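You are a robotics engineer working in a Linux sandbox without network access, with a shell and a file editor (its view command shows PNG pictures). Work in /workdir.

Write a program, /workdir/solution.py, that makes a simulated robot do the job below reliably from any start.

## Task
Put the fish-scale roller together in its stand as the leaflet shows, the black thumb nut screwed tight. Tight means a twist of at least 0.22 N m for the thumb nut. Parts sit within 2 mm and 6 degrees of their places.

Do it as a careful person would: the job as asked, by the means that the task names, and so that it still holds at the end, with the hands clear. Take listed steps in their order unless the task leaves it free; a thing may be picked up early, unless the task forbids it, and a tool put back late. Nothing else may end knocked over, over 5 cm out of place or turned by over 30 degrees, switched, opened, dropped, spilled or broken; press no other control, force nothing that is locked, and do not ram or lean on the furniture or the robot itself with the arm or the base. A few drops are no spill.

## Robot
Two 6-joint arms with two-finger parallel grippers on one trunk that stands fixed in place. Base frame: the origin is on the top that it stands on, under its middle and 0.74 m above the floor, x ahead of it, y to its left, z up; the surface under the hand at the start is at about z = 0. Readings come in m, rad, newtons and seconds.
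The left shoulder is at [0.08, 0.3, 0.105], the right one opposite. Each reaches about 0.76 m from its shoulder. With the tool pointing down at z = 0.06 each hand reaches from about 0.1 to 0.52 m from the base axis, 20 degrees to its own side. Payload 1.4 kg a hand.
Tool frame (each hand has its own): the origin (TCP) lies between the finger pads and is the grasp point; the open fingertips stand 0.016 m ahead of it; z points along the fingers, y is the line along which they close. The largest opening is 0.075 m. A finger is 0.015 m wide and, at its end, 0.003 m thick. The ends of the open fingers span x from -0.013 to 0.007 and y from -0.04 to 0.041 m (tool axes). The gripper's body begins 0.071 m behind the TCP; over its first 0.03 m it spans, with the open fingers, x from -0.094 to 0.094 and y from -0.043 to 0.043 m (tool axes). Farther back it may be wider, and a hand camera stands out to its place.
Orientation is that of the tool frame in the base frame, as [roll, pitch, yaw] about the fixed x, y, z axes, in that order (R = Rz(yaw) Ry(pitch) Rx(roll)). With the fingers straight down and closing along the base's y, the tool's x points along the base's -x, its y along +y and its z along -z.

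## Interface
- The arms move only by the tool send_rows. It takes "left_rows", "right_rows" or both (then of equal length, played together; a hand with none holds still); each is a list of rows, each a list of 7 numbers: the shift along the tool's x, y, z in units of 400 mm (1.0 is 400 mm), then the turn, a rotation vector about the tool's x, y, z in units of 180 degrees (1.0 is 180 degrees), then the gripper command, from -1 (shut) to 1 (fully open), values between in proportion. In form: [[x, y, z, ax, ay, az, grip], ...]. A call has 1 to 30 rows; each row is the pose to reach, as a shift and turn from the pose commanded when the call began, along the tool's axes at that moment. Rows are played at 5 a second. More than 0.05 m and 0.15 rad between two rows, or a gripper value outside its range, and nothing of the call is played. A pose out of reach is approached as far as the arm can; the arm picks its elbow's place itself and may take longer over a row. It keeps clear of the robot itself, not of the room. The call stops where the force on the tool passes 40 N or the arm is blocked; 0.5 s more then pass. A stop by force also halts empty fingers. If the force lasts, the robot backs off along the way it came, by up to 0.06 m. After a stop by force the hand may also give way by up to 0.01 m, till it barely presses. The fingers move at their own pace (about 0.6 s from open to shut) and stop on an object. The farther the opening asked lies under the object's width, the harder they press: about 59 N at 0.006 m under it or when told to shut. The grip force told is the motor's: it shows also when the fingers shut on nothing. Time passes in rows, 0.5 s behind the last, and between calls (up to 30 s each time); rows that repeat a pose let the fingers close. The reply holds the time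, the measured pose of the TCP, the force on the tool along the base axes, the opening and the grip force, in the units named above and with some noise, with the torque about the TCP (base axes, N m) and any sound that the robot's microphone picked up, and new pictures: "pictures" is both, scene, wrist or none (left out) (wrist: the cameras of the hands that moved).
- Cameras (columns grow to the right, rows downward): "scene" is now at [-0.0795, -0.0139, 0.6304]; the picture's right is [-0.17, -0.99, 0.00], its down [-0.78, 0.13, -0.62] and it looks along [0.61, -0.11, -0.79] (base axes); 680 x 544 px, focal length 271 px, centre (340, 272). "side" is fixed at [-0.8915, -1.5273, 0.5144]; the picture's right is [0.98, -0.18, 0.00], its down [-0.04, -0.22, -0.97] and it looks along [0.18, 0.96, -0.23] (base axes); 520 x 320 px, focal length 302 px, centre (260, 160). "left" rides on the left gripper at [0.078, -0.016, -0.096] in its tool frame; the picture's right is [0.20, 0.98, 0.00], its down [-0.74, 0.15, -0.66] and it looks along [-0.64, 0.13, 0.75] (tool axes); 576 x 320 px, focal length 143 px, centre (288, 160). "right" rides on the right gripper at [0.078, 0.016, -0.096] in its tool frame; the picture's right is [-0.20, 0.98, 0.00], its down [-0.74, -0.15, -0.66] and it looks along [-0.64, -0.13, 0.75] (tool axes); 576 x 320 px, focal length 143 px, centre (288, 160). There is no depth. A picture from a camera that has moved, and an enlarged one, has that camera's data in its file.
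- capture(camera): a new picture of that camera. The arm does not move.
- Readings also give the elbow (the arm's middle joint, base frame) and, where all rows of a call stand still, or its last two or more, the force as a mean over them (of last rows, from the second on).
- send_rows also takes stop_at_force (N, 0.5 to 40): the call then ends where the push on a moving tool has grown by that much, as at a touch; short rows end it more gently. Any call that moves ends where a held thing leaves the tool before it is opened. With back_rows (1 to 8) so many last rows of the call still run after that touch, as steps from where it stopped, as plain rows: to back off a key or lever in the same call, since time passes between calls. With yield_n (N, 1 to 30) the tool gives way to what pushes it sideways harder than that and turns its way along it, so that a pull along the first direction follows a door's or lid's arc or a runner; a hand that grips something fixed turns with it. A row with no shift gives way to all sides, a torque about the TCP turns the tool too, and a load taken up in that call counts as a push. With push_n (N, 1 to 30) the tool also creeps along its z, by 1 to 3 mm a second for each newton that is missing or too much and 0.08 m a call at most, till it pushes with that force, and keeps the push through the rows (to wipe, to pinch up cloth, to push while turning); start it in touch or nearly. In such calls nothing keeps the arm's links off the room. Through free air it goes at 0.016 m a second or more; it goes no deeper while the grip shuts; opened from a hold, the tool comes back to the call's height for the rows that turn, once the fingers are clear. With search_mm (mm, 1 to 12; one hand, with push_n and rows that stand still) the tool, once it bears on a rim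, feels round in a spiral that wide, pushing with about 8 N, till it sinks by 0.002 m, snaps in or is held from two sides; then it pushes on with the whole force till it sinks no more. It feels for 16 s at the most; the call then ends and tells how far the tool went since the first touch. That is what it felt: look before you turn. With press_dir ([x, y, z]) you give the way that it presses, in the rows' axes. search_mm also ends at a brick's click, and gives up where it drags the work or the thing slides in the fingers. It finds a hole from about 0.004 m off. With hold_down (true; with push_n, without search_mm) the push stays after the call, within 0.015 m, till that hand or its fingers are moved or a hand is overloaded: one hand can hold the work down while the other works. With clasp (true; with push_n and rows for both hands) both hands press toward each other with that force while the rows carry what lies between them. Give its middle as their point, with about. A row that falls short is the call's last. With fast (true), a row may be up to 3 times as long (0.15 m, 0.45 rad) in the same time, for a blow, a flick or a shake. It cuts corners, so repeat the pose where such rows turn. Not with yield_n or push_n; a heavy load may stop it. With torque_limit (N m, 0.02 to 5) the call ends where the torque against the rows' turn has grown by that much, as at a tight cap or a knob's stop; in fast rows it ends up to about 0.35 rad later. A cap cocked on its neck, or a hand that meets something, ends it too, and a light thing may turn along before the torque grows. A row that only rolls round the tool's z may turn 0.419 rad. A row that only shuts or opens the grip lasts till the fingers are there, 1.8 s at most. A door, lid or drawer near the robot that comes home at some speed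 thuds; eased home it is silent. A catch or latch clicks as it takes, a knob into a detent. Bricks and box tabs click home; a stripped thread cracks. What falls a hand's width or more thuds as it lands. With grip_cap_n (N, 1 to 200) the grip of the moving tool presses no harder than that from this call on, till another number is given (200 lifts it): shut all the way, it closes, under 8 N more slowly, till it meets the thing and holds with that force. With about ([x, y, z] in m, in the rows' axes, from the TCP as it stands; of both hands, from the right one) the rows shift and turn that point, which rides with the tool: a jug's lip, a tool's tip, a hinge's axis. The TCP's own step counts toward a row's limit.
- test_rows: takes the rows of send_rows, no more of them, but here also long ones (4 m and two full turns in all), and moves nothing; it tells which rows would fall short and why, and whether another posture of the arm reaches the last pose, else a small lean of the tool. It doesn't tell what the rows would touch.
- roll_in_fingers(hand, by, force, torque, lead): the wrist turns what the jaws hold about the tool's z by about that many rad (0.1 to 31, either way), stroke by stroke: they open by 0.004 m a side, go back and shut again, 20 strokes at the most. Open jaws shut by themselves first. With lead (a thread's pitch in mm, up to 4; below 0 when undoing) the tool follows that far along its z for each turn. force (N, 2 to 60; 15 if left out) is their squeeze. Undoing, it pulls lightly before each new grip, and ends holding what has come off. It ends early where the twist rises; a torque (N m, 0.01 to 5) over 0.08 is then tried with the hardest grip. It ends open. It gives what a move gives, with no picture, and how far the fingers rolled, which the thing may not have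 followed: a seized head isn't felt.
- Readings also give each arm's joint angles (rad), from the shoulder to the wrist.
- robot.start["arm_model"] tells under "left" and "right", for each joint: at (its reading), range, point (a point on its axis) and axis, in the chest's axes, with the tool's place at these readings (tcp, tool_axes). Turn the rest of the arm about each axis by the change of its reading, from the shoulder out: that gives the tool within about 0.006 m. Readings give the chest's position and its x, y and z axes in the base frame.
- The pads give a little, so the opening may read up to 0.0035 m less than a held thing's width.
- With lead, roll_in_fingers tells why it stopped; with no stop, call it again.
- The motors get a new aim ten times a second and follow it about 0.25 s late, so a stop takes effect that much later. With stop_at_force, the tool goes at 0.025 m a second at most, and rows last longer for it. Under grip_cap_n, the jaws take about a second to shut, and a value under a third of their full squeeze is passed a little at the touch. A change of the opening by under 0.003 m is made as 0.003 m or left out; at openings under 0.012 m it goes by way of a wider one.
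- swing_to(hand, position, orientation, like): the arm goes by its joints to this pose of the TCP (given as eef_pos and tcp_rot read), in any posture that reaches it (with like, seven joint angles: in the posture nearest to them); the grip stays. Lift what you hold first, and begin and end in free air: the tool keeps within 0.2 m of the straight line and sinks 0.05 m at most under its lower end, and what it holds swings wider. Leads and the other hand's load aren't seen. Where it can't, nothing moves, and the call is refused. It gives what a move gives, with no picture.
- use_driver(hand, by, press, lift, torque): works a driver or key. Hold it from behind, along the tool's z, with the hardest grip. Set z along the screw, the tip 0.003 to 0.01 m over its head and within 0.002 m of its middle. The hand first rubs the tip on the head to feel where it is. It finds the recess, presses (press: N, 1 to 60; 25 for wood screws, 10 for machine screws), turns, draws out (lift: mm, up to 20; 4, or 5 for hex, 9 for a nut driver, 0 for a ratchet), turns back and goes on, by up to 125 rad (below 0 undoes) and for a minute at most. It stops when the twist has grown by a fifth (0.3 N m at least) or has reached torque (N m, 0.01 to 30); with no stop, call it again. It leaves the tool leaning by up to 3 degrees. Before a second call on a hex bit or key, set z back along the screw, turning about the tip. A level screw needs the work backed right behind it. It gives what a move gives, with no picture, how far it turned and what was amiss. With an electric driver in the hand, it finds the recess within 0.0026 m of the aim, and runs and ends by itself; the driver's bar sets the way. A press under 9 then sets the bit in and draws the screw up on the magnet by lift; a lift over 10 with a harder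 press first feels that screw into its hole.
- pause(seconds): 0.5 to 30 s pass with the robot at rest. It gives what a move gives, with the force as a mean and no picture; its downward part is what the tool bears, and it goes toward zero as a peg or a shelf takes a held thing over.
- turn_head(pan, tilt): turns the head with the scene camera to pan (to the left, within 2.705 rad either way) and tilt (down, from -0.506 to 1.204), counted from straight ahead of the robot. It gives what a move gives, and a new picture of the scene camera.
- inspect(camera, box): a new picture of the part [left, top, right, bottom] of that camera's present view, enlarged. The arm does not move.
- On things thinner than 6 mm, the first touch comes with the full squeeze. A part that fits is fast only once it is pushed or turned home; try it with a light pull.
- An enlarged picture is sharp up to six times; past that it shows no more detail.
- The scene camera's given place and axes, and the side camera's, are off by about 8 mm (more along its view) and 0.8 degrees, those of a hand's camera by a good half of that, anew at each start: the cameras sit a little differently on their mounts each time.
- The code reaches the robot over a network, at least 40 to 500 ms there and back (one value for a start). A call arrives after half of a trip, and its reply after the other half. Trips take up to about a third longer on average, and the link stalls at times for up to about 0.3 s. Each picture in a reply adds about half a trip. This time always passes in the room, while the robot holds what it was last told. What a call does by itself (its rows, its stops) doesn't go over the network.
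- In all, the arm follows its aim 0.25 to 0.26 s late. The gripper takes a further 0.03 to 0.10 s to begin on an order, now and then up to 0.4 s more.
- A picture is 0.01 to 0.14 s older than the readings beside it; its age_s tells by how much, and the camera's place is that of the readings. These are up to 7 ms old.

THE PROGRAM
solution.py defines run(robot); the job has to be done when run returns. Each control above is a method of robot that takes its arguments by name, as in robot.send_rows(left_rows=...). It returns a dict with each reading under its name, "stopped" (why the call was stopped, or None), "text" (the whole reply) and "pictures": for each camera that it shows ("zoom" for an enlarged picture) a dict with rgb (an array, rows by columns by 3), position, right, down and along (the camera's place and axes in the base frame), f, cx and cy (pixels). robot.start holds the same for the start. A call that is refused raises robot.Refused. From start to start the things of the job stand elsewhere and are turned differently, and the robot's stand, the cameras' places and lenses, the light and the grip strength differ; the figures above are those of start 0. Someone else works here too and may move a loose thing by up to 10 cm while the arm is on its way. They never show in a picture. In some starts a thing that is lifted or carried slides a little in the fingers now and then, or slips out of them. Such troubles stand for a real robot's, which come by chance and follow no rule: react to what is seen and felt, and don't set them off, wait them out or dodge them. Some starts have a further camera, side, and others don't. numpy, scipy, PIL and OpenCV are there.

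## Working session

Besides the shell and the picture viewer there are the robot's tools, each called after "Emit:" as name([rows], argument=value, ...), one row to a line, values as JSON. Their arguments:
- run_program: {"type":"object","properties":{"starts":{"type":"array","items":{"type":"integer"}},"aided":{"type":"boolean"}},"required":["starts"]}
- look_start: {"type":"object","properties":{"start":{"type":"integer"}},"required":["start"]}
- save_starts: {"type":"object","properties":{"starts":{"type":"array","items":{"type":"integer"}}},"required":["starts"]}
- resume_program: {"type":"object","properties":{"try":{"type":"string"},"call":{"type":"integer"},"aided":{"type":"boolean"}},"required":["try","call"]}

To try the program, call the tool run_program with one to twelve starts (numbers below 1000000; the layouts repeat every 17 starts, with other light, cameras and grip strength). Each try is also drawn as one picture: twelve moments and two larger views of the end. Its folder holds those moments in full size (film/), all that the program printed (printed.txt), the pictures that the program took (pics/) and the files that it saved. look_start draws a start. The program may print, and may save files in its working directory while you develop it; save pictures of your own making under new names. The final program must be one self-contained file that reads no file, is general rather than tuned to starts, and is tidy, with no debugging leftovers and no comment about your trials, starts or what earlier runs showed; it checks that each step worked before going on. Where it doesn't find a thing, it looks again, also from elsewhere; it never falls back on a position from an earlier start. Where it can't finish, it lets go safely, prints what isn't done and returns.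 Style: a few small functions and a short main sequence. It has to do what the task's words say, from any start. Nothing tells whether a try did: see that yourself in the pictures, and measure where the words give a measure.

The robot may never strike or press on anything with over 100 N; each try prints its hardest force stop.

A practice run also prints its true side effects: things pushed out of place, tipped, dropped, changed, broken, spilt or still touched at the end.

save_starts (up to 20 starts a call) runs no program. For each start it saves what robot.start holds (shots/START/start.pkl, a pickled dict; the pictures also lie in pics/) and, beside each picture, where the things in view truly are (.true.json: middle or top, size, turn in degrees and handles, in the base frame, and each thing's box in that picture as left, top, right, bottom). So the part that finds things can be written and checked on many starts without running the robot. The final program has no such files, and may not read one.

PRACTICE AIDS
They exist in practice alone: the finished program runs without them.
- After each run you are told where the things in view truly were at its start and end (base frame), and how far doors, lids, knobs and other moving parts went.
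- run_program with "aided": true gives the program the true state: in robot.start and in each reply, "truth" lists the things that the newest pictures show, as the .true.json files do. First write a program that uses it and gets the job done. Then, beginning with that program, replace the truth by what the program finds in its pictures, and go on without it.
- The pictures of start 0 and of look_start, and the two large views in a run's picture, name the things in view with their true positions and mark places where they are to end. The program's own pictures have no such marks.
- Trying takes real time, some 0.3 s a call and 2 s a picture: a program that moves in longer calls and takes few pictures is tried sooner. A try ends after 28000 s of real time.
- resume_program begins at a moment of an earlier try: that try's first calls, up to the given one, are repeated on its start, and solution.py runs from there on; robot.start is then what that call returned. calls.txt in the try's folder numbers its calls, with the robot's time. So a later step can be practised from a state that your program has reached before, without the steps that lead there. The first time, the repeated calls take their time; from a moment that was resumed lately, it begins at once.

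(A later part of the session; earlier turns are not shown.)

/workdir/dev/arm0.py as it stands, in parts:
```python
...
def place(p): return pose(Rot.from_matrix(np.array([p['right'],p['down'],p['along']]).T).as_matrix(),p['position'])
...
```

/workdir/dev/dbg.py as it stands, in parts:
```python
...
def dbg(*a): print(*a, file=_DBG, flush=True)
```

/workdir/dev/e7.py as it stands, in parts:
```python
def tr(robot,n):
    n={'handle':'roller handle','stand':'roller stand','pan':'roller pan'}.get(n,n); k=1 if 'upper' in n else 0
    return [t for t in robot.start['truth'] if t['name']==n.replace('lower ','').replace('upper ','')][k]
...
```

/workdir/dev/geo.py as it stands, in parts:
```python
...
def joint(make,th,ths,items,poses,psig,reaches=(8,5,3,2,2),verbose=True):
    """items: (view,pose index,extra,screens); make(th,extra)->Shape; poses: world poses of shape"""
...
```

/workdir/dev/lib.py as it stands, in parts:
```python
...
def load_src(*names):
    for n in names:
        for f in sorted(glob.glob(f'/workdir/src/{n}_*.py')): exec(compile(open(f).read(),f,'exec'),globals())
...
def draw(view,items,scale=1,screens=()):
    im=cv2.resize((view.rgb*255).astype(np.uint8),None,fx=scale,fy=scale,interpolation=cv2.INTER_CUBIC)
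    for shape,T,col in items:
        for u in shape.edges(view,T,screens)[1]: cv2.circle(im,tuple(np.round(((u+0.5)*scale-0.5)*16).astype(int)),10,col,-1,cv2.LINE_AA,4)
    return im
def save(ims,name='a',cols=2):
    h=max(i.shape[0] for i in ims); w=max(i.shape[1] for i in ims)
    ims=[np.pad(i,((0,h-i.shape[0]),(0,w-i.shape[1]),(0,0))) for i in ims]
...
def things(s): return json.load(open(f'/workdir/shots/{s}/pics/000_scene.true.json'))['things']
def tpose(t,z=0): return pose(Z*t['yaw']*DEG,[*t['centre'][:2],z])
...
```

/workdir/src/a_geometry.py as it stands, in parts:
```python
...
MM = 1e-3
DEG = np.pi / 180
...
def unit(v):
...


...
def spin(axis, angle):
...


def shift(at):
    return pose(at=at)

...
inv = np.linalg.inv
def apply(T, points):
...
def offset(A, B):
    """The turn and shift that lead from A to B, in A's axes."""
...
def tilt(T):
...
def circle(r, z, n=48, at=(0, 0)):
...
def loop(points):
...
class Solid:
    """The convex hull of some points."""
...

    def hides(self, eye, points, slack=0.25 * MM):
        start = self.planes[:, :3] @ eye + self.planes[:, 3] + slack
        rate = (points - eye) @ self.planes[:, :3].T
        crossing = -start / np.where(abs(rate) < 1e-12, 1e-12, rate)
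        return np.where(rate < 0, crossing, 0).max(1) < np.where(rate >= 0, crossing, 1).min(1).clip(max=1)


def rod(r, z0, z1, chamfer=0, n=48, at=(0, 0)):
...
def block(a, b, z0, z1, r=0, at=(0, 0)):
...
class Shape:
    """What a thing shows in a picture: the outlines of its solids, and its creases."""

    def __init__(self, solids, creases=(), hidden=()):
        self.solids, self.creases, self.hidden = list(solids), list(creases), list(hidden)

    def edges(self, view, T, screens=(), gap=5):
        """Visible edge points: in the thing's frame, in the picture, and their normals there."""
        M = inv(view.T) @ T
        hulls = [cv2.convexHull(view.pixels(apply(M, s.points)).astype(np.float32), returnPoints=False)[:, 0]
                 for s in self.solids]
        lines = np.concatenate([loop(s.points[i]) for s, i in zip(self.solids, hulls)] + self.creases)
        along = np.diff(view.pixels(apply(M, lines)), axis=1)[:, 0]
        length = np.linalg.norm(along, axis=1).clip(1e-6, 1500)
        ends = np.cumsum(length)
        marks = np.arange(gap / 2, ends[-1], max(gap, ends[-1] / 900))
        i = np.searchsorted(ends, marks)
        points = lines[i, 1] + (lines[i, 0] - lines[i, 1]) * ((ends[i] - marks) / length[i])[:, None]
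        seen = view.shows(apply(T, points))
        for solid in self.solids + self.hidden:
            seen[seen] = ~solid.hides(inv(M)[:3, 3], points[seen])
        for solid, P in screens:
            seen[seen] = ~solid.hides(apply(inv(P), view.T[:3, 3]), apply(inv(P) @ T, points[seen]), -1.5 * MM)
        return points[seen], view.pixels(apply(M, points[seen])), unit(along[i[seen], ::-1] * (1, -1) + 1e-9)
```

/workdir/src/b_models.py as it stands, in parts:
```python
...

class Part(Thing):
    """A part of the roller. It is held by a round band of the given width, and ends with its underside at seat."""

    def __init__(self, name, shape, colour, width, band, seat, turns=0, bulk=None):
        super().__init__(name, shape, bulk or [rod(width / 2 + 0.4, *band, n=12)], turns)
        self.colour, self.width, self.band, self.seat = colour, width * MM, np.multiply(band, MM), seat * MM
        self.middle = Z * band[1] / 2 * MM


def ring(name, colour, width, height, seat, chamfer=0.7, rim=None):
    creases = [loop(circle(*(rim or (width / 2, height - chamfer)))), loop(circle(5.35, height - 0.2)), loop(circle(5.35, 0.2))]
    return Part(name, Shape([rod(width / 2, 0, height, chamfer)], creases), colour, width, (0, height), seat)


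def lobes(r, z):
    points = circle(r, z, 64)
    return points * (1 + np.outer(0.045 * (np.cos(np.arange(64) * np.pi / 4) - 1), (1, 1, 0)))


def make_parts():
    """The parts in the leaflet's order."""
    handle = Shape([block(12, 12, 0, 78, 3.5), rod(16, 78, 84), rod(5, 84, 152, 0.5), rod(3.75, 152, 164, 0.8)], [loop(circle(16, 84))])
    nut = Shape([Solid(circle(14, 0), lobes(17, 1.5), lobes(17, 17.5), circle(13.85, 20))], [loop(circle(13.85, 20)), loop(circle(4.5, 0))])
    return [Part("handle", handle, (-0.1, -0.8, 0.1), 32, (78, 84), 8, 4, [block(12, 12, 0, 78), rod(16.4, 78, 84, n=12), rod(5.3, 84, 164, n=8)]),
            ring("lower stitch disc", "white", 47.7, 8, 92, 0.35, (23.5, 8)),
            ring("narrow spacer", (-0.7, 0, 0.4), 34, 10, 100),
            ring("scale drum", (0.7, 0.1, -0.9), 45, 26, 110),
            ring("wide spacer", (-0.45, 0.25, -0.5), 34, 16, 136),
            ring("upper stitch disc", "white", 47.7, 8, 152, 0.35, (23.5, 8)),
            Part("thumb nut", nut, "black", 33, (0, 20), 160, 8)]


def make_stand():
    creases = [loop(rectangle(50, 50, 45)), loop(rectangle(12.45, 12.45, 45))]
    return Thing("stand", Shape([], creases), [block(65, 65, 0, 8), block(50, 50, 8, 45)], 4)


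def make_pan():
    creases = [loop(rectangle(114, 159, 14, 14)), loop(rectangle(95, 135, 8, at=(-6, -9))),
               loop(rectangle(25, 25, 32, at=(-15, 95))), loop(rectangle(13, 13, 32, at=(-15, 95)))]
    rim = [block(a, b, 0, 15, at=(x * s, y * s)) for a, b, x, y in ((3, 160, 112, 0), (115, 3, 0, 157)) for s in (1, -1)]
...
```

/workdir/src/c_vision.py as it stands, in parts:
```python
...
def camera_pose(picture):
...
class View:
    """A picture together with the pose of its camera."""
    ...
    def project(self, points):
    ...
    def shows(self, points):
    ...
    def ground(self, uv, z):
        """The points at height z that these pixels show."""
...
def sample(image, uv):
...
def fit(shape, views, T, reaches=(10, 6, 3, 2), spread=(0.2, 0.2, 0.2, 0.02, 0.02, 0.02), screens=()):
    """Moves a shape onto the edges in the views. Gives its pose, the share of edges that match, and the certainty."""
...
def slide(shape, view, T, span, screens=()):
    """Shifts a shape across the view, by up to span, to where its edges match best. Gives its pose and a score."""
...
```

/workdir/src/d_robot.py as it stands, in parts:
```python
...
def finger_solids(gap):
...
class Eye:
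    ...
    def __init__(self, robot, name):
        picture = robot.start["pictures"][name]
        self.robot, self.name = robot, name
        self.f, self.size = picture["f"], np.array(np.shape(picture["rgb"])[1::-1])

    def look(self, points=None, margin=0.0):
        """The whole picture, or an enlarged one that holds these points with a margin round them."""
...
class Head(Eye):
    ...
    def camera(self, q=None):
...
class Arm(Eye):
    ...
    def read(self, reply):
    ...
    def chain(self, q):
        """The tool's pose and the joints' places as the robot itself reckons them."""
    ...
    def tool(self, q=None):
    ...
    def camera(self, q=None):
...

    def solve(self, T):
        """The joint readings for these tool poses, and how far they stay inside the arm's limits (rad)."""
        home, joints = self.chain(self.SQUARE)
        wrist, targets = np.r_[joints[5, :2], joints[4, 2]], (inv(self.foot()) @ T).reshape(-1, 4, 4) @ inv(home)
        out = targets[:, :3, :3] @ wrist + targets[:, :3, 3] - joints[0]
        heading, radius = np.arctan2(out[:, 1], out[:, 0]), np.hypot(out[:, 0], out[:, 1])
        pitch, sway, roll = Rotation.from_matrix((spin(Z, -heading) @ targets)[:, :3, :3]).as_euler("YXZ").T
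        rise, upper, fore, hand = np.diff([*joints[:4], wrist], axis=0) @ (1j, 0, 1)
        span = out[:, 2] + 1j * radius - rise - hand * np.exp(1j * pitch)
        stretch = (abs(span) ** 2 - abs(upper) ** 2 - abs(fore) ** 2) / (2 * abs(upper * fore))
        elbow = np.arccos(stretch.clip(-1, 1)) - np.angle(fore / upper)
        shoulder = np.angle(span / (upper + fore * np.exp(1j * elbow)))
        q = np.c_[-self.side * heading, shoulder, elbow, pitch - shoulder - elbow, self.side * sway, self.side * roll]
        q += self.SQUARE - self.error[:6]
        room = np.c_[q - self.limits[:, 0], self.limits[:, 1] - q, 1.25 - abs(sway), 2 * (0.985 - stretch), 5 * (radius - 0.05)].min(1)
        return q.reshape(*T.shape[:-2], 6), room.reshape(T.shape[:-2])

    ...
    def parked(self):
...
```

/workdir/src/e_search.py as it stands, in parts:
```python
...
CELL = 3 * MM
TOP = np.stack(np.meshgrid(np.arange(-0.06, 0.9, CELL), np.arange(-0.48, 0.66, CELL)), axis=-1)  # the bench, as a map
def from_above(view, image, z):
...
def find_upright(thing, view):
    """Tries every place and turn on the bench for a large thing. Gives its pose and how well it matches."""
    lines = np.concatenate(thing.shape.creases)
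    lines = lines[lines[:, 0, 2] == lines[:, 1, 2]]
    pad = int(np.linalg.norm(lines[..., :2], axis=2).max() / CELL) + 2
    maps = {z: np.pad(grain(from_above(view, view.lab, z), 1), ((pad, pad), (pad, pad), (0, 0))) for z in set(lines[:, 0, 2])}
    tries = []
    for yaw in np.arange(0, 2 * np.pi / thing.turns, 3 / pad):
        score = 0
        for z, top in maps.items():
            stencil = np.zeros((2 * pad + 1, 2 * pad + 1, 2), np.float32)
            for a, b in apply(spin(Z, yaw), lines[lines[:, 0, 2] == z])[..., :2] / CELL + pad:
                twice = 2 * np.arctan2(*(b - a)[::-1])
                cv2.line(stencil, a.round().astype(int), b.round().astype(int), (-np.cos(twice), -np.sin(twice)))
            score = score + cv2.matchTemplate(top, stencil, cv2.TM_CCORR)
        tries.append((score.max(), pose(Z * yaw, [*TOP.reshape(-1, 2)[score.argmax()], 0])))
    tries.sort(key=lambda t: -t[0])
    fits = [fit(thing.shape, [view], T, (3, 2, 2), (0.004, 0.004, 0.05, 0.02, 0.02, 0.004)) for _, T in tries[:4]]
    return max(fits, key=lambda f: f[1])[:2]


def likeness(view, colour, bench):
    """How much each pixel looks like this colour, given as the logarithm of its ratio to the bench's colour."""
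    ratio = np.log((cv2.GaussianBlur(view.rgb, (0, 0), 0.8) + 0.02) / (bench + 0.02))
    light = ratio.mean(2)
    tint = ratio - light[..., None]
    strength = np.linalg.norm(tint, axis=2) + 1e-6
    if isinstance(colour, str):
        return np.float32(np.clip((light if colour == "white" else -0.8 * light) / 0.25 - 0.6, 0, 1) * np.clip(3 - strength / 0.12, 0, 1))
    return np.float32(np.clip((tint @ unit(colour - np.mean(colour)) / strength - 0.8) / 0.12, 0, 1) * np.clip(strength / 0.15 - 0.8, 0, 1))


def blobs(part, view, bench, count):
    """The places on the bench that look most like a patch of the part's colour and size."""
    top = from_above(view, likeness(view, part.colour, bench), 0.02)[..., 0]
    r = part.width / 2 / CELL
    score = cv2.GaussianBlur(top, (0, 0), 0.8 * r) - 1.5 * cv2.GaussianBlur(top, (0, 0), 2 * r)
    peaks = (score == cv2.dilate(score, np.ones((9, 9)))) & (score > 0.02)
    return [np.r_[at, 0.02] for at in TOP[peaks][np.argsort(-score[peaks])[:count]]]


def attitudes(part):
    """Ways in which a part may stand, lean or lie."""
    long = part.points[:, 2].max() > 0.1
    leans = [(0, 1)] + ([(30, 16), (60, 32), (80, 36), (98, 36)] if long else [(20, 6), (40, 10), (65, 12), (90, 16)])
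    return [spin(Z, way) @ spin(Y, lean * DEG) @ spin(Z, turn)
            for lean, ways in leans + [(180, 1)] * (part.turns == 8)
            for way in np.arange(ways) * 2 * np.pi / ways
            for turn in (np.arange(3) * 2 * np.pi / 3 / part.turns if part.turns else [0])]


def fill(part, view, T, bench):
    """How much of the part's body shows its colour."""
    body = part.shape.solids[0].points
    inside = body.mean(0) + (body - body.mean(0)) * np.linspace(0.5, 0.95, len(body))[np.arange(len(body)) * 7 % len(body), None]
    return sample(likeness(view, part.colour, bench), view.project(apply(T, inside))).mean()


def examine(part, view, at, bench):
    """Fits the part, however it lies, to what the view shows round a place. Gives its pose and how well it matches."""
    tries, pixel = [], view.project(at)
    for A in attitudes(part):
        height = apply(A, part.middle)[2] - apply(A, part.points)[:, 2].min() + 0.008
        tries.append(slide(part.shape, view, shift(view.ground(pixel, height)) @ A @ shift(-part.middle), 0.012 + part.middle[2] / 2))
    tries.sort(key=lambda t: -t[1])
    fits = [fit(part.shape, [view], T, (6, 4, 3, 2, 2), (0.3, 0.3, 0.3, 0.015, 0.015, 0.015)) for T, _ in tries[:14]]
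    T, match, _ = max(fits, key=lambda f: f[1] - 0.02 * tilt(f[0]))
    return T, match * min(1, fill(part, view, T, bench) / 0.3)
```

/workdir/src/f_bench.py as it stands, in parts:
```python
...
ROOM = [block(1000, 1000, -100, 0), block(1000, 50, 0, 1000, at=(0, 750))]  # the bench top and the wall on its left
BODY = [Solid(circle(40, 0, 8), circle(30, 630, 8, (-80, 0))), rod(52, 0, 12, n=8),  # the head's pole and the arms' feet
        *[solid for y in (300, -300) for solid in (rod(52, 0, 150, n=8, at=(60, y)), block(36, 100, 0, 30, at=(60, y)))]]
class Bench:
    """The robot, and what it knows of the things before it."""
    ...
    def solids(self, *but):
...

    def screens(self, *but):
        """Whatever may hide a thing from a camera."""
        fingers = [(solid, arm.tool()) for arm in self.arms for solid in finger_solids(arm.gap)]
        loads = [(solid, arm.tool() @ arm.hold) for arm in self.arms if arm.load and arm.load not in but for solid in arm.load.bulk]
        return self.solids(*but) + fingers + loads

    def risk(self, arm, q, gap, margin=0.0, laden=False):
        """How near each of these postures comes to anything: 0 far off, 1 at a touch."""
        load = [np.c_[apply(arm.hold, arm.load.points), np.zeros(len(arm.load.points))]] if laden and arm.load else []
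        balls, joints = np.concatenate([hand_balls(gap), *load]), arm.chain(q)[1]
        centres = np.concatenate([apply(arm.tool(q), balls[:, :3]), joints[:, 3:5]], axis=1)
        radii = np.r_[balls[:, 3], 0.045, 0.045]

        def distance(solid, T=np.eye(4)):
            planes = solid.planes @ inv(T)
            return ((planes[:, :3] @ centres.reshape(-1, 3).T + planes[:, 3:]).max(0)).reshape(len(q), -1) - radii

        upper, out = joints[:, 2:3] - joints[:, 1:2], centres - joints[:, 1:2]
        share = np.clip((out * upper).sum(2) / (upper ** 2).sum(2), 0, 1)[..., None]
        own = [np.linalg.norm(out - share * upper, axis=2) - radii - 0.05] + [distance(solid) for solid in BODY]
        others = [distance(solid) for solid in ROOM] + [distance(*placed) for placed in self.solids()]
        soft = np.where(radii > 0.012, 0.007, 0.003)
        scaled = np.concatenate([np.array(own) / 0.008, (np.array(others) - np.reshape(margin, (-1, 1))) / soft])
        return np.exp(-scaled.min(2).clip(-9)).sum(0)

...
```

View /workdir/pics/a9.png

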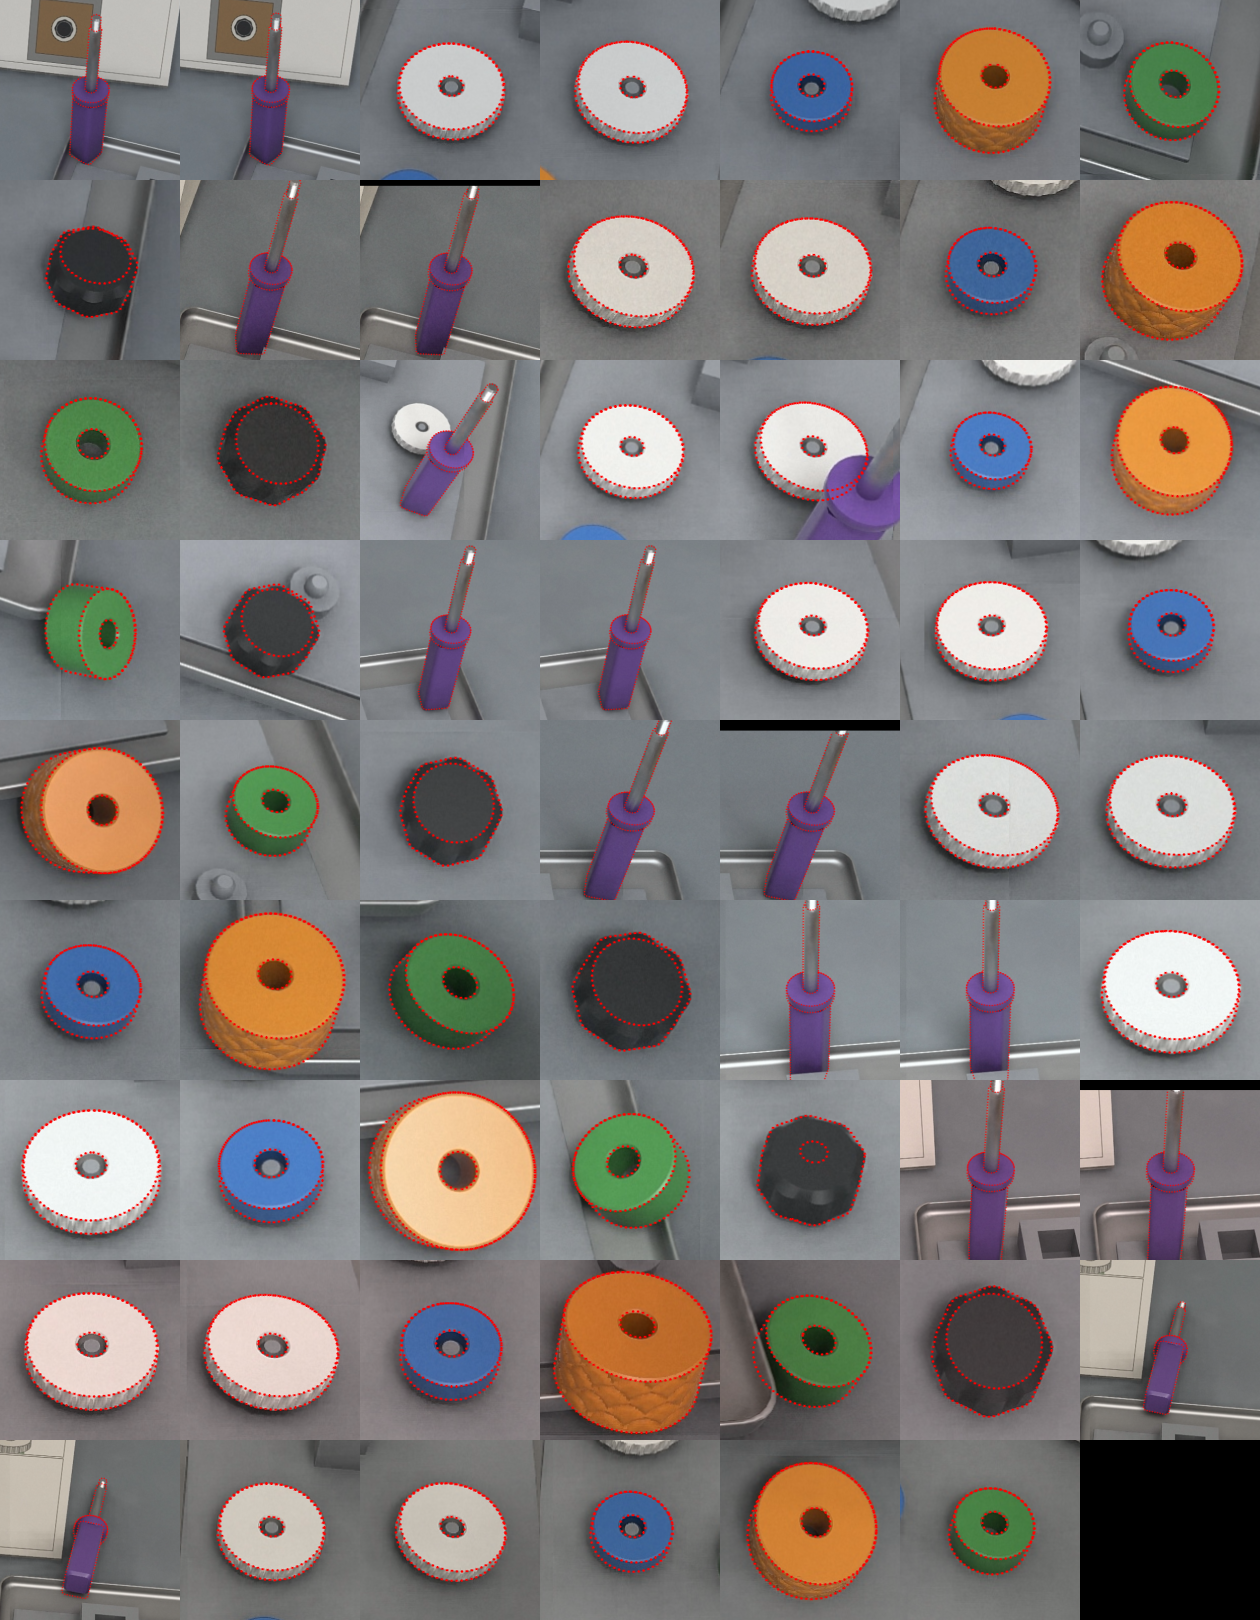

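```bash
cd /workdir && python3 - <<'E'
p='src/e_search.py'; s=open(p).read()
s=s.replace("""        tries.append((score.max(), pose""","""        if thing.name == "leaflet":
            score *= unit(TOP + 1e-6) @ (-np.sin(yaw), np.cos(yaw)) > 0.7  # its print faces the robot
        tries.append((score.max(), pose""")
i=s.index("def blobs("); j=s.index("def attitudes(")
s=s[:i]+'''def blobs(part, view, plain, screens):
    """The places on the bench that look most like a patch of the part's colour and size."""
    top = from_above(view, likeness(view, part.colour, plain), 0.02)[..., 0]
    places = np.c_[TOP[top > 0], np.full((top > 0).sum(), 0.02)]
    top[top > 0] *= view.shows(places) & ~np.any([solid.hides(apply(inv(T), view.T[:3, 3]), apply(inv(T), places)) for solid, T in screens], axis=0)
    r = part.width / 2 / CELL
    score = cv2.GaussianBlur(top, (0, 0), 0.8 * r) - 1.5 * cv2.GaussianBlur(top, (0, 0), 2 * r)
    peaks = (score == cv2.dilate(score, np.ones((9, 9)))) & (score > 0.04)
    return [np.r_[at, 0.02] for at in TOP[peaks][np.argsort(-score[peaks])[:6]]]


'''+s[j:]
s=s.replace("def likeness(view, colour, bench):","""def bench_colour(view):
    near = np.c_[TOP[70:290:3, 45:170:3].reshape(-1, 2), np.zeros(74 * 42)]
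    return np.median(sample(view.rgb, view.project(near[view.shows(near)])), axis=0)


def likeness(view, colour, plain):""").replace("(bench + 0.02)","(plain + 0.02)")
i=s.index("def fill(")
s=s[:i]+'''def stands_out(part, view, T, alike):
    """How much more the part's body shows its colour than the surroundings do."""
    rim = Shape(part.shape.solids[:1]).edges(view, T)[1]
    if len(rim) < 8:
        return 0.0
    inside, outside = (sample(alike, rim.mean(0) + (rim - rim.mean(0)) * k).mean() for k in (0.7, 1.35))
    return inside - outside


def examine(part, view, at, plain, screens):
    """Fits the part, however it lies, to what the view shows round a place. Gives its pose and how well it matches."""
    tries, pixel, alike = [], view.project(at), likeness(view, part.colour, plain)
    for A in attitudes(part):
        height = apply(A, part.middle)[2] - apply(A, part.points)[:, 2].min() + 0.008
        tries.append(slide(part.shape, view, shift(view.ground(pixel, height)) @ A @ shift(-part.middle), 0.012 + part.middle[2] / 2))
    tries.sort(key=lambda t: -t[1])
    fits = [fit(part.shape, [view], T, (6, 4, 3, 2, 2), (0.3, 0.3, 0.3, 0.015, 0.015, 0.015), screens) for T, _ in tries[:14]]
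    fits = [(T, match * min(1, stands_out(part, view, T, alike) / 0.5)) for T, match, _ in fits
            if -0.02 < apply(T, part.points)[:, 2].min() < 0.06]
    return max(fits, key=lambda f: f[1] - 0.02 * tilt(f[0]), default=(None, 0.0))


'''
open(p,'w').write(s)
p='src/b_models.py'; s=open(p).read()
s=s.replace("[loop(circle(13.85, 20)), loop(circle(4.5, 0))]","[loop(circle(13.85, 20)), loop(circle(14, 0)), loop(circle(4.5, 0))]")
open(p,'w').write(s)
p='src/d_robot.py'; s=open(p).read()
s=s.replace("""    def solve(self, T):""",'''    def solids(self):
        """The arm's links and hand, without the fingers."""
        joints, cube = self.chain(self.q)[1], block(35, 35, -35, 35).points
        links = [(Solid(cube + a, cube + b), np.eye(4)) for a, b in zip(joints[:5], joints[1:])]
        hand = [block(55, 60, -190, -57, at=(-42, 0)), block(50, 12, -130, -100, at=(50, 0)), block(20, 32, -128, -88, at=(88, 0))]
        return links + [(solid, self.tool()) for solid in hand]

    def solve(self, T):''')
open(p,'w').write(s)
p='src/f_bench.py'; s=open(p).read()
i=s.index("    def screens("); j=s.index("    def risk(")
s=s[:i]+'''    def screens(self, eye, *but):
        """Whatever may hide a thing from a camera."""
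        found = self.solids(*but)
        for arm in self.arms:
            found += [(solid, arm.tool()) for solid in finger_solids(arm.gap)] + (arm.solids() if arm is not eye else [])
            if arm.load and arm.load not in but:
                found += [(solid, arm.tool() @ arm.hold) for solid in arm.load.bulk]
        return found

'''+s[j:]
open(p,'w').write(s)
E
cat > src/g_survey.py <<'E'
def search(bench, part, eye):
    """Looks for a part in all that a camera shows."""
    view = eye.look()
    plain, screens = bench_colour(view), bench.screens(eye, part)
    for at in blobs(part, view, plain, bench.screens(eye, part, bench.stand, bench.pan) + [(solid, np.eye(4)) for solid in BODY]):
        T, match = examine(part, eye.look(at, 0.045 + part.middle[2] / 2), at, plain, screens)
        dbg("search", part.name, eye.name, at * 1000, round(match, 2))  #DBG
        if match > 0.6:
            part.T = T
            return True
    return False


E
cat > dev/s1.py <<'E'
from lib import *
import lib,time
lib.dbg=lambda *a:0; load_src('d','e','f','g'); from lib import *
class Fake:
    def __init__(s,D):
        s.D=D; s.start=D['start']; p=D['p']; big=cv2.resize(p['rgb'],None,fx=6,fy=6,interpolation=cv2.INTER_CUBIC)
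        for z in D['Z']:
            k=6*p['f']/z['f']; M=np.array([[k,0,6*p['cx']-.5-k*(z['cx']-.5)],[0,k,6*p['cy']-.5-k*(z['cy']-.5)]])
            im=cv2.imdecode(z['rgb'],1); m=cv2.warpAffine(im[...,0]*0+255,M,big.shape[1::-1])>60
            big[m]=cv2.warpAffine(im,M,big.shape[1::-1],borderMode=cv2.BORDER_REPLICATE)[m]
        s.big=big
    def capture(s,camera): return {'pictures':{'scene':s.D['p']}}
    def inspect(s,camera,box):
        l,t,r,b=box; k=680/(r-l); p=s.D['p']
        im=cv2.resize(s.big[6*t:6*b,6*l:6*r],None,fx=k/6,fy=k/6,interpolation=cv2.INTER_AREA)
        return {'pictures':{'zoom':dict(rgb=im,f=p['f']*k,cx=(p['cx']-l)*k,cy=(p['cy']-t)*k)}}
def tname(n): return {'handle':'roller handle','stand':'roller stand','pan':'roller pan'}.get(n,n.replace('lower ','').replace('upper ',''))
def fake(s):
    D=pickle.load(open(glob.glob(f'/workdir/runs/01[23]_start{s}/log.pkl')[0],'rb')); b=Bench(Fake(D))
    for a in b.arms: a.q=a.aim=a.parked()
    return b
if __name__=='__main__':
  ims=[]
  for s in map(int,sys.argv[1:]):
    b=fake(s); head=b.head; v=head.look(); t0=time.time()
    tr=lambda n:[t for t in things(s) if t['name']==tname(n)]
    stand=b.stand; T,q0=find_upright(stand,v); z=head.look(T[:3,3]+Z*.03,.09); T,q,_=fit(stand.shape,[z],T,(10,6,3,2))
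    S=tpose(tr('stand')[0]); S=min((S@spin(Z,k*np.pi/2) for k in range(4)),key=lambda A:np.linalg.norm(offset(A,T)[:3]))
    head.mount=S@inv(T)@head.mount; v=head.look(); out=f'{s}'; stand.T=S
    for th in(b.pan,b.leaflet):
        th.T,q=find_upright(th,v); o=offset(tpose(tr(th.name)[0]),th.T)*U; out+=f' {q:.2f} {o[2]:.0f}d {np.linalg.norm(o[3:]):.0f}'
    plain=bench_colour(v)
    for p in b.parts:
        out+=' |'; bad=[0]; got=None
        for k,at in enumerate(blobs(p,v,plain,b.screens(head,p,b.stand,b.pan)+[(x,np.eye(4)) for x in BODY])):
            z=head.look(at,.045+p.middle[2]/2); T,q=examine(p,z,at,plain,b.screens(head,p))
            if T is None: continue
            c=apply(T,Z*p.points[:,2].max()/2); t=min(tr(p.name),key=lambda t:np.linalg.norm(c-t['centre'])); e=np.linalg.norm(c-t['centre'])*1000
            if e<35:
                if got is None and q>.5: out+=f' #{k} {q:.2f} c{stands_out(p,z,T,likeness(z,p.colour,plain)):.1f} e{e:.0f}'+(f' t{tilt(T)/DEG:.0f}/{t["tilt"]}' if abs(tilt(T)/DEG-t["tilt"])>3 else ''); got=T
            else:
                bad.append(q)
                if q>.45:
                    u=z.project(c).astype(int); h=120
                    im=np.pad(draw(z,[(p.shape,T,(255,0,0))]),((h,h),(h,h),(0,0)))[u[1]:u[1]+2*h,u[0]:u[0]+2*h]; ims.append(cv2.resize(im,(160,160),interpolation=cv2.INTER_AREA))
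        p.T=got
        if max(bad)>.35: out+=f' X{max(bad):.2f}'
    print(out.replace('0.','.').replace(' #0',''),flush=True)
    pickle.dump([t.T for t in (b.stand,b.pan,b.leaflet,*b.parts)],open(f'lay{s}.pkl','wb'))
  if ims: save(ims[:24],'a'+sys.argv[1],8)
E
cat > dev/all.sh <<'E'
#!/bin/bash
cd /workdir/dev; export OMP_NUM_THREADS=1 OPENBLAS_NUM_THREADS=1
python3 $1 0 1 2 3 4 5 6 7 8 > o1 2>&1 & python3 $1 9 10 11 12 13 14 15 16 > o2 2>&1; wait; cat o1 o2
E
chmod +x dev/all.sh; dev/all.sh s1.py
```

```text
0 .83 -0d 2 .85 -0d 6 | | | | | | |
1 .84 -1d 3 .76 -1d 5 | | | | | | | X.57
2 .86 -1d 3 .74 -0d 3 | | | | | | |
3 .82 1d 3 .77 0d 4 | | | | | | |
4 .84 -0d 4 .79 -0d 6 | | | | | | |
5 .82 0d 3 .78 0d 4 | | | | | | |
6 .78 1d 3 .80 0d 5 | | | | | | |
7 .91 0d 2 .82 -1d 5 | | | | | | |
8 .84 0d 3 .78 1d 4 | | | | | | |
9 .82 -0d 1 .82 -0d 7 | | | | | | |
10 .86 1d 2 .80 -1d 5 | | | | | | |
11 .73 -0d 3 .83 -2d 5 | | | | | | |
12 .75 0d 3 .80 -1d 6 | | | | | | |
13 .77 0d 2 .72 1d 6 | | | | | | |
14 .89 -0d 3 .74 -2d 6 | | | | | | |
15 .84 -0d 4 .74 -1d 4 | | | | | | |
16 .83 -0d 3 .78 -0d 6 | | | | | | |
```

```bash
cd /workdir && sed -i 's/circle(30, 630, 8, (-80, 0))/circle(22, 400, 8, (-65, 0))/' src/f_bench.py && dev/all.sh s1.py | cut -d'|' -f2-
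```

```text
 .85 c1.0 e8 | .95 c1.0 e8 X.43 | .95 c1.0 e2 | .96 c1.0 e2 X.80 | .99 c1.0 e5 t22/33 | .81 c1.0 e2 t105/0 X.43 | #2 .55 c.7 e5 t68/5 X.91
 .83 c.9 e5 | .96 c1.0 e7 X.72 | .96 c1.0 e2 | .97 c1.0 e2 X.63 | .96 c1.0 e3 | .96 c1.0 e8 X.72 | .67 c.9 e18 X.57
 .79 c1.0 e10 | .93 c1.0 e5 | .93 c1.0 e2 | .97 c1.0 e4 X.73 | .96 c1.0 e2 | .92 c1.0 e6 | .86 c1.0 e6 X.89
 .87 c1.0 e9 | .93 c1.0 e6 | .97 c1.0 e1 | .94 c1.0 e1 X.87 | .98 c1.0 e1 | .96 c1.0 e6 | .83 c1.0 e6 X.69
 .85 c1.0 e6 | .96 c1.0 e7 | .95 c1.0 e3 | .97 c1.0 e2 X.67 | .95 c1.0 e3 | .97 c1.0 e6 | X.53
 .88 c1.0 e6 | .98 c1.0 e8 | .95 c1.0 e3 | .98 c1.0 e2 X.85 | .95 c1.0 e3 | .98 c1.0 e9 | .55 c.8 e5 X.92
 .85 c1.0 e4 | .94 c1.0 e8 | .95 c1.0 e2 | .97 c1.0 e3 X.67 | .96 c1.0 e3 | .80 c1.0 e5 | #2 .54 c.8 e2 t6/0 X.84
 .79 c.9 e12 | .96 c1.0 e8 X.35 | .96 c1.0 e1 | .94 c1.0 e2 X.83 | .95 c1.0 e2 | .96 c1.0 e10 X.35 | .69 c.7 e12 X.89
 .89 c1.0 e17 | .96 c1.0 e4 X.39 | .94 c1.0 e2 | .94 c1.0 e2 X.56 | .94 c1.0 e3 | .95 c1.0 e7 X.39 | .84 c1.0 e7 X1.00
 .89 c1.0 e7 | .94 c1.0 e7 X.43 | .96 c1.0 e3 | .96 c1.0 e4 X.66 | .98 c1.0 e4 | .96 c1.0 e9 X.43 | .59 c.9 e4 t11/4 X.56
 .85 c1.0 e5 | .97 c1.0 e8 | .93 c1.0 e2 | .95 c1.0 e2 X.44 | .94 c1.0 e2 | .88 c1.0 e5 t105/0 | .85 c1.0 e5 X.86
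 .84 c1.0 e3 | .94 c1.0 e5 X.42 | .94 c1.0 e1 | .93 c1.0 e3 X.61 | .91 c1.0 e2 | .97 c.8 e6 X.42 | .62 c.9 e7 t3/0 X1.00
 .82 c1.0 e7 | .92 c1.0 e5 X.39 | .97 c1.0 e1 | .99 c1.0 e3 X.88 | .97 c1.0 e3 | .93 c1.0 e5 X.39 | .90 c1.0 e5 X.73
 .82 c1.0 e10 | .92 c1.0 e8 | .93 c1.0 e3 | .94 c1.0 e1 X.88 | .92 c1.0 e3 | .91 c1.0 e7 | .69 c1.0 e5 X.93
 .89 c1.0 e3 | .93 c1.0 e6 | .93 c1.0 e1 | .96 c1.0 e6 X.71 | .91 c1.0 e2 | .90 c1.0 e5 | .54 c1.0 e9 X1.00
 .81 c1.0 e3 | .92 c1.0 e7 | .91 c1.0 e3 | .90 c1.0 e4 X.62 | .94 c1.0 e4 | .88 c1.0 e2 t103/0 | .88 c1.0 e8 X.94
 .80 c1.0 e8 | .95 c1.0 e5 | .97 c1.0 e1 | .95 c1.0 e2 X.59 | .97 c1.0 e1 | .95 c1.0 e6 | X.94
```

View /workdir/pics/a9.png

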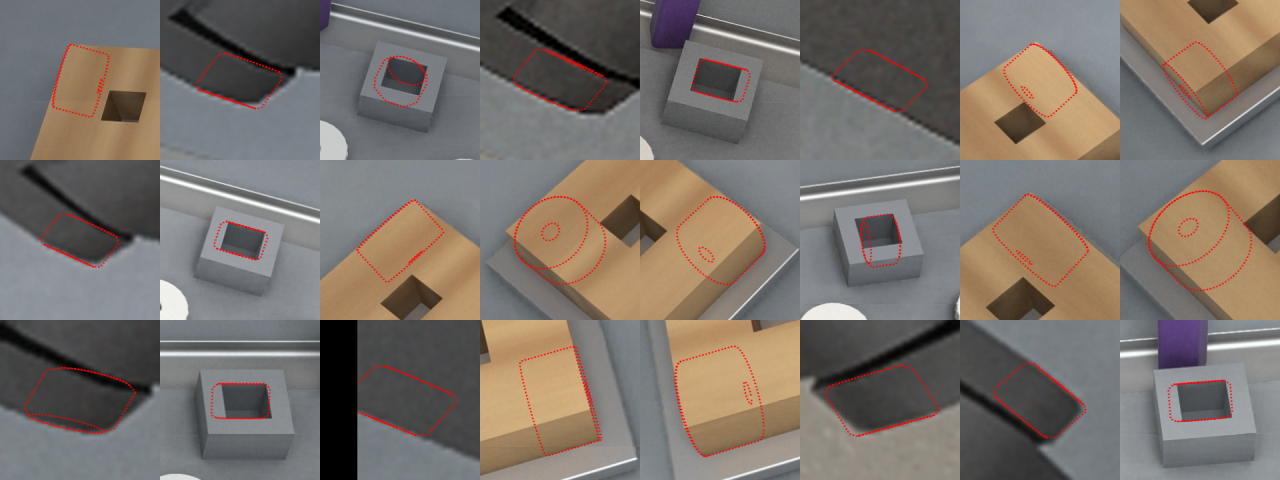

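```bash
cd /workdir/dev && cat > n1.py <<'E'
from s1 import *
ims=[]
for s in (3,8,12,16):
    for e in pickle.load(open(f'../runs/004_start{s}/log.pkl','rb')):
        if e['tag']=='thumb nut':
            v=View(e['zoom'],camera_pose(e['zoom'])); g=cv2.GaussianBlur(v.rgb.mean(2),(0,0),15); h,w=g.shape; g[:h//2-100]=g[h//2+100:]=1; g[:,:w//2-120]=g[:,w//2+120:]=1
            y,x=np.unravel_index(g.argmin(),g.shape); c=np.pad(v.rgb,((80,80),(80,80),(0,0)))[y:y+160,x:x+160]; lo=np.percentile(c,1)
            ims.append(cv2.resize((np.clip((c-lo)/0.22,0,1)**.8*255).astype(np.uint8),(320,320),interpolation=cv2.INTER_CUBIC))
save(ims,'a',4)
E
python3 n1.py
```

```text
(no output)
```

View /workdir/pics/a.png

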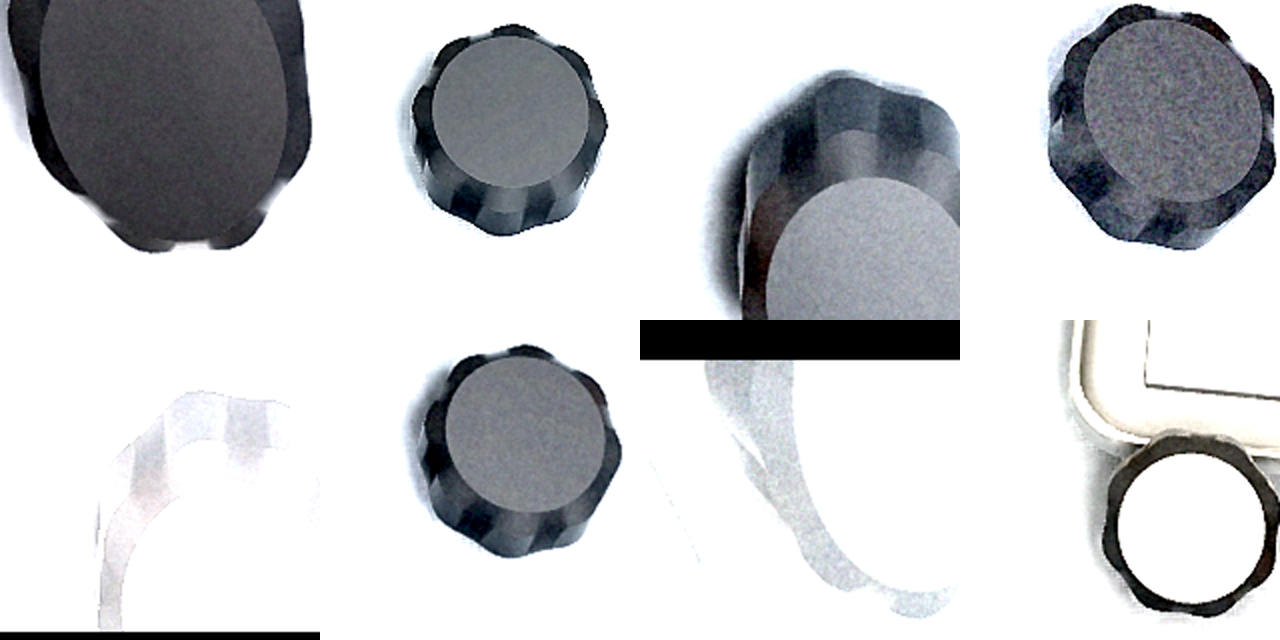

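```bash
cd /workdir && python3 - <<'E'
p='src/a_geometry.py'; s=open(p).read()
s=s.replace("""    def __init__(self, solids, creases=(), hidden=()):
        self.solids, self.creases, self.hidden = list(solids), list(creases), list(hidden)
""","""    def __init__(self, solids, creases=(), hollow=np.inf):
        self.solids, self.creases = list(solids), list(creases)
        self.hollow = hollow  # a piece of outline wider than this only bridges a hollow
""")
s=s.replace("""        along = np.diff(view""","""        lines = lines[np.linalg.norm(lines[:, 0, :2] - lines[:, 1, :2], axis=1) < self.hollow]
        along = np.diff(view""").replace("self.solids + self.hidden","self.solids")
open(p,'w').write(s)
E
cd dev; cat > n2.py <<'E'
from s1 import *
def lob(r,z,a,b):
    t=np.arange(96)*np.pi/6; return circle(1,0,96)*(r+a*(np.cos(t)-1)+b*(np.cos(2*t)-1))[:,None]+Z*z*MM
def nut(th):
    a,b,z0,z1,rt=th
    return Shape([Solid(lob(17,z0,a,b),lob(17,z1,a,b),circle(rt,20))],[loop(circle(rt,20))],2.5*MM)
P=make_parts()[-1]; items=[];poses=[]
for s in (3,8,12,16):
    c=np.array([t['centre'] for t in things(s) if t['name']=='thumb nut'][0])
    for e in pickle.load(open(f'../runs/004_start{s}/log.pkl','rb')):
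        if e['tag']=='thumb nut':
            v=View(e['zoom'],camera_pose(e['zoom'])); sh=nut([.85,0,0,17.5,13.85])
            tr=sorted([slide(P.shape,v,shift(c+unit(c-v.T[:3,3])*d)@A@shift(-P.middle),.03) for A in attitudes(P)[:51] for d in(-.015,0,.015)],key=lambda t:-t[1])[:12]
            T,q,_=max((fit(sh,[v],T,(10,6,4,3,2,2)) for T,_ in tr),key=lambda f:f[1]); print(s,e['side'],round(q,2),end='; ')
            if q>.6: items.append((v,len(poses),())); poses.append(T)
th,poses=joint(nut,[.85,0,0,17.5,13.85],[.3,.2,1,1,.5],items,poses,[.2]*3+[.02]*3,(4,3,2,2,2))
ims=[]
for (v,k,_),T in zip(items,poses):
    u=v.project(apply(T,P.middle)).astype(int); h=int(.026*v.f/apply(inv(v.T)@T,P.middle)[2]); v.rgb=v.rgb**.5
    ims.append(cv2.resize(np.pad(draw(v,[(nut(th),T,(255,0,0))],2),((2*h,2*h),(2*h,2*h),(0,0)))[2*u[1]:2*u[1]+4*h,2*u[0]:2*u[0]+4*h],(280,280),interpolation=cv2.INTER_AREA))
save(ims,'a',4)
E
python3 n2.py; sed -n 1,14p g3.py | cut -c1-220
```

```text
3 right 0.54; 3 scene 0.88; 8 right 0.38; 8 scene 0.86; 12 right 0.43; 12 scene 0.93; 16 right 0.49; 16 scene 0.96; th [0.82, -0.05, 1.19, 17.44, 13.8] 
sd [0.28, 0.12, 0.78, 0.53, 0.09] 
inliers by group {0: 0.74, 1: 0.96}
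from lib import *
d=pickle.load(open(f'../shots/0/start.pkl','rb'))
for side in('left',):
    m=d['arm_model'][side]
    print({k:m[k] for k in m if k not in("at","range","point","axis")})
ims=[]
for s in (0,):
  for cam,sc in(('side',3),):
    p=d['pictures'][cam]; v=View(p,camera_pose(p)); im=draw(v,[],sc)
    for side in('left','right'):
        for P in np.array(d['arm_model'][side]['point'])+d['chest position']:
            cv2.circle(im,tuple((v.project(P)*sc).astype(int)),3,(255,0,0),-1)
    ims.append(im[150:700,800:1560])
p=d['pictures']['scene']; v=View(p,camera_pose(p))
```

View /workdir/pics/a.png

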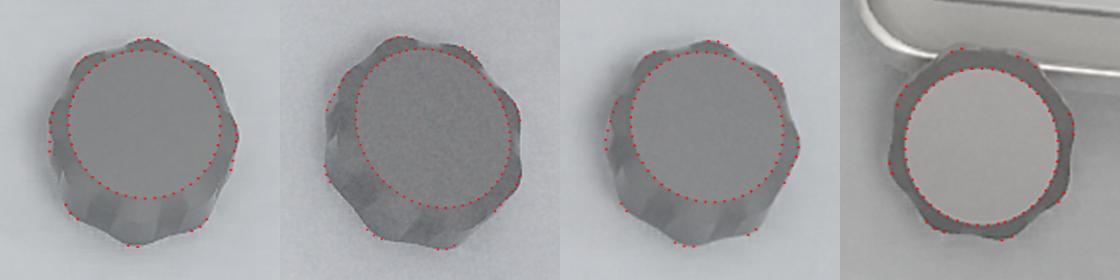

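```bash
cd /workdir && python3 - <<'E'
p='src/a_geometry.py'; s=open(p).read()
s=s.replace("""    def __init__(self, solids, creases=(), hollow=np.inf):
        self.solids, self.creases = list(solids), list(creases)
        self.hollow = hollow  # a piece of outline wider than this only bridges a hollow
""","""    def __init__(self, solids, creases=(), fluted=False):
        self.solids, self.creases, self.fluted = list(solids), list(creases), fluted
""")
s=s.replace("""        lines = lines[np.linalg.norm(lines[:, 0, :2] - lines[:, 1, :2], axis=1) < self.hollow]
""","""        if self.fluted:  # the wide pieces of a hull only bridge the flutes
            lines = lines[np.linalg.norm(lines[:, 0, :2] - lines[:, 1, :2], axis=1) < 2.5 * MM]
""").replace("solid.hides(inv(M)[:3, 3], points[seen])","solid.hides(inv(M)[:3, 3], points[seen], (0.7 if self.fluted else 0.25) * MM)").replace("slack=0.25 * MM","slack=0.0")
open(p,'w').write(s)
p='src/b_models.py'; s=open(p).read()
i=s.index("class Part("); j=s.index("def make_stand")
s=s[:i]+'''class Part(Thing):
    """A part of the roller. It may be held at any of its bands (width, height), and ends with its underside at seat."""

    def __init__(self, name, shape, bulk, turns, colour, bands, seat):
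        super().__init__(name, shape, bulk, turns)
        self.colour, self.bands, self.seat = colour, np.multiply(bands, MM), seat * MM
        self.width, self.height = 2 * self.points[:, 0].max(), self.points[:, 2].max()
        self.middle = shape.solids[0].points.mean(0)


def ring(name, colour, width, height, seat, chamfer=0.7, rim=None):
    creases = [loop(circle(*(rim or (width / 2, height - chamfer)))), loop(circle(5.35, height - 0.2)), loop(circle(5.35, 0.2))]
    bands = [(width, z) for z in {height / 2, max(height / 2, height - 7)}]
    return Part(name, Shape([rod(width / 2, 0, height, chamfer)], creases), [rod(width / 2 + 0.4, 0, height, n=12)], 0, colour, bands, seat)


def make_handle():
    shape = Shape([block(12, 12, 0, 78, 3.5), rod(16, 78, 84), rod(5, 84, 152, 0.5), rod(3.75, 152, 164, 0.8)], [loop(circle(16, 84))])
    bulk = [block(12, 12, 0, 78, 3.5), rod(16.4, 78, 84, n=12), rod(5.3, 84, 164, n=8)]
    return Part("handle", shape, bulk, 4, (-0.1, -0.8, 0.1), [(32, 81), (10, 102), (10, 122), (10, 140)], 8)


def make_nut():
    flutes = 1 + np.outer(0.05 * (np.cos(np.arange(64) * np.pi / 4) - 1), (1, 1, 0))
    loops = [circle(17, 0.5, 64) * flutes, circle(17, 17.5, 64) * flutes, circle(13.8, 20)]
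    shape = Shape([Solid(*loops)], map(loop, loops + [circle(4.5, 0)]), fluted=True)
    return Part("thumb nut", shape, [rod(17, 0, 20, n=12)], 8, "black", [(33, 11)], 160)


def make_parts():
    """The parts in the leaflet's order."""
    return [make_handle(),
            ring("lower stitch disc", "white", 47.7, 8, 92, 0.35, (23.5, 8)),
            ring("narrow spacer", (-0.7, 0, 0.4), 34, 10, 100),
            ring("scale drum", (0.7, 0.1, -0.9), 45, 26, 110),
            ring("wide spacer", (-0.45, 0.25, -0.5), 34, 16, 136),
            ring("upper stitch disc", "white", 47.7, 8, 152, 0.35, (23.5, 8)),
            make_nut()]


'''+s[j:]
open(p,'w').write(s)
p='src/e_search.py'; s=open(p).read()
s=s.replace("(0.3, 0.3, 0.3, 0.015, 0.015, 0.015), screens)","(0.3, 0.3, 0.3, 0.015, 0.015, 0.015))").replace("at, plain, screens):","at, plain, others):")
s=s.replace("""[:, 2].min() < 0.06]""","""[:, 2].min() < 0.06
            and all((solid.planes @ inv(P) @ T @ [*part.middle, 1]).max() > -0.002 for solid, P in others)]""")
s=s.replace("""    return max(fits, key=lambda f: f[1] - 0.02 * tilt(f[0]), default=(None, 0.0))""","""    return max([(T, match - 0.04 * tilt(T)) for T, match in fits], key=lambda f: f[1], default=(None, 0.0))""")
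open(p,'w').write(s)
E
sed -i 's/examine(p,z,at,plain,b.screens(head,p))/examine(p,z,at,plain,b.solids(p))/' dev/s1.py; dev/all.sh s1.py | cut -d'|' -f2- | sed 's/ c1.0//g'
```

```text
 .86 e8 | .73 c.9 e10 t10/0 | .94 e1 | .96 e2 | .97 e4 t17/33 | .68 c.8 e11 t9/0 | #2 .52 c.7 e5
 .79 c.9 e7 | .70 c.7 e13 t9/0 | .96 e2 | .97 e2 | .94 e3 | .67 c.8 e12 t9/0 | .59 c.9 e19 X.49
 .66 e7 | .68 e5 t4/0 | .92 e2 | .94 e4 | .96 e2 | .66 c.8 e13 t9/0 | .65 e9 X.56
 .69 e9 | .67 c.8 e10 t10/0 | .97 e1 | .92 e1 | .97 e1 | .70 c.8 e11 t9/0 | .64 e9 X.36
 .82 e6 | .71 c.8 e12 t10/0 | .66 e3 t65/0 | .96 e2 | .94 e3 | .68 c.8 e12 t9/0 | X.57
 .83 e9 | .67 c.8 e10 t9/0 | .96 e3 | .98 e2 | .95 e3 | .68 c.8 e11 t9/0 |
 .86 e4 | .66 c.8 e13 t9/0 | .95 e1 | .95 e3 | .92 e3 | .73 c.9 e9 t9/0 | X.47
 .71 c.9 e12 | .68 e2 t4/0 | .96 e1 | .93 e2 | .95 e2 | .68 c.8 e9 t9/0 | .51 c.7 e16
 .80 e17 | .68 e4 t4/0 | .95 e1 | .94 e2 | .93 e3 | .67 c.8 e13 t9/0 | .64 e9
 .85 e7 | .70 c.9 e6 t10/0 | .95 e3 | .96 e4 | .96 e4 | .69 c.9 e7 t9/0 | .52 c.9 e4
 .83 e7 | .70 c.9 e11 t9/0 | .94 e2 | .95 e2 | .94 e2 | .73 c.9 e9 t9/0 | .64 e8
 .81 e4 | .69 c.9 e11 t9/0 | .68 e4 t65/0 | .93 e3 | .88 e3 | .63 c.6 e13 t9/0 | .51 e9 t4/0
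 .82 e7 | .71 c.8 e11 t9/0 | .97 e1 | .98 e3 | .98 e3 | .70 c.8 e12 t9/0 | .72 e9
 .83 e10 | .71 c.8 e15 t9/0 | .93 e3 | .95 e1 | .92 e3 | .64 c.9 e6 t4/0 | .56 e11 t4/0 X.58
 .84 e3 | .67 c.8 e13 t9/0 | .94 e1 | .94 e6 | .90 e2 | .64 c.8 e13 t9/0 |
 .79 e5 | .66 c.8 e13 t9/0 | .92 e3 | .89 e4 | .86 e4 | .67 c.8 e13 t9/0 | .65 e12
 .68 e8 | .72 c.9 e8 t9/0 | .97 e1 | .95 e2 X.39 | .96 e1 | .67 c.9 e9 t9/0 | X.56
```

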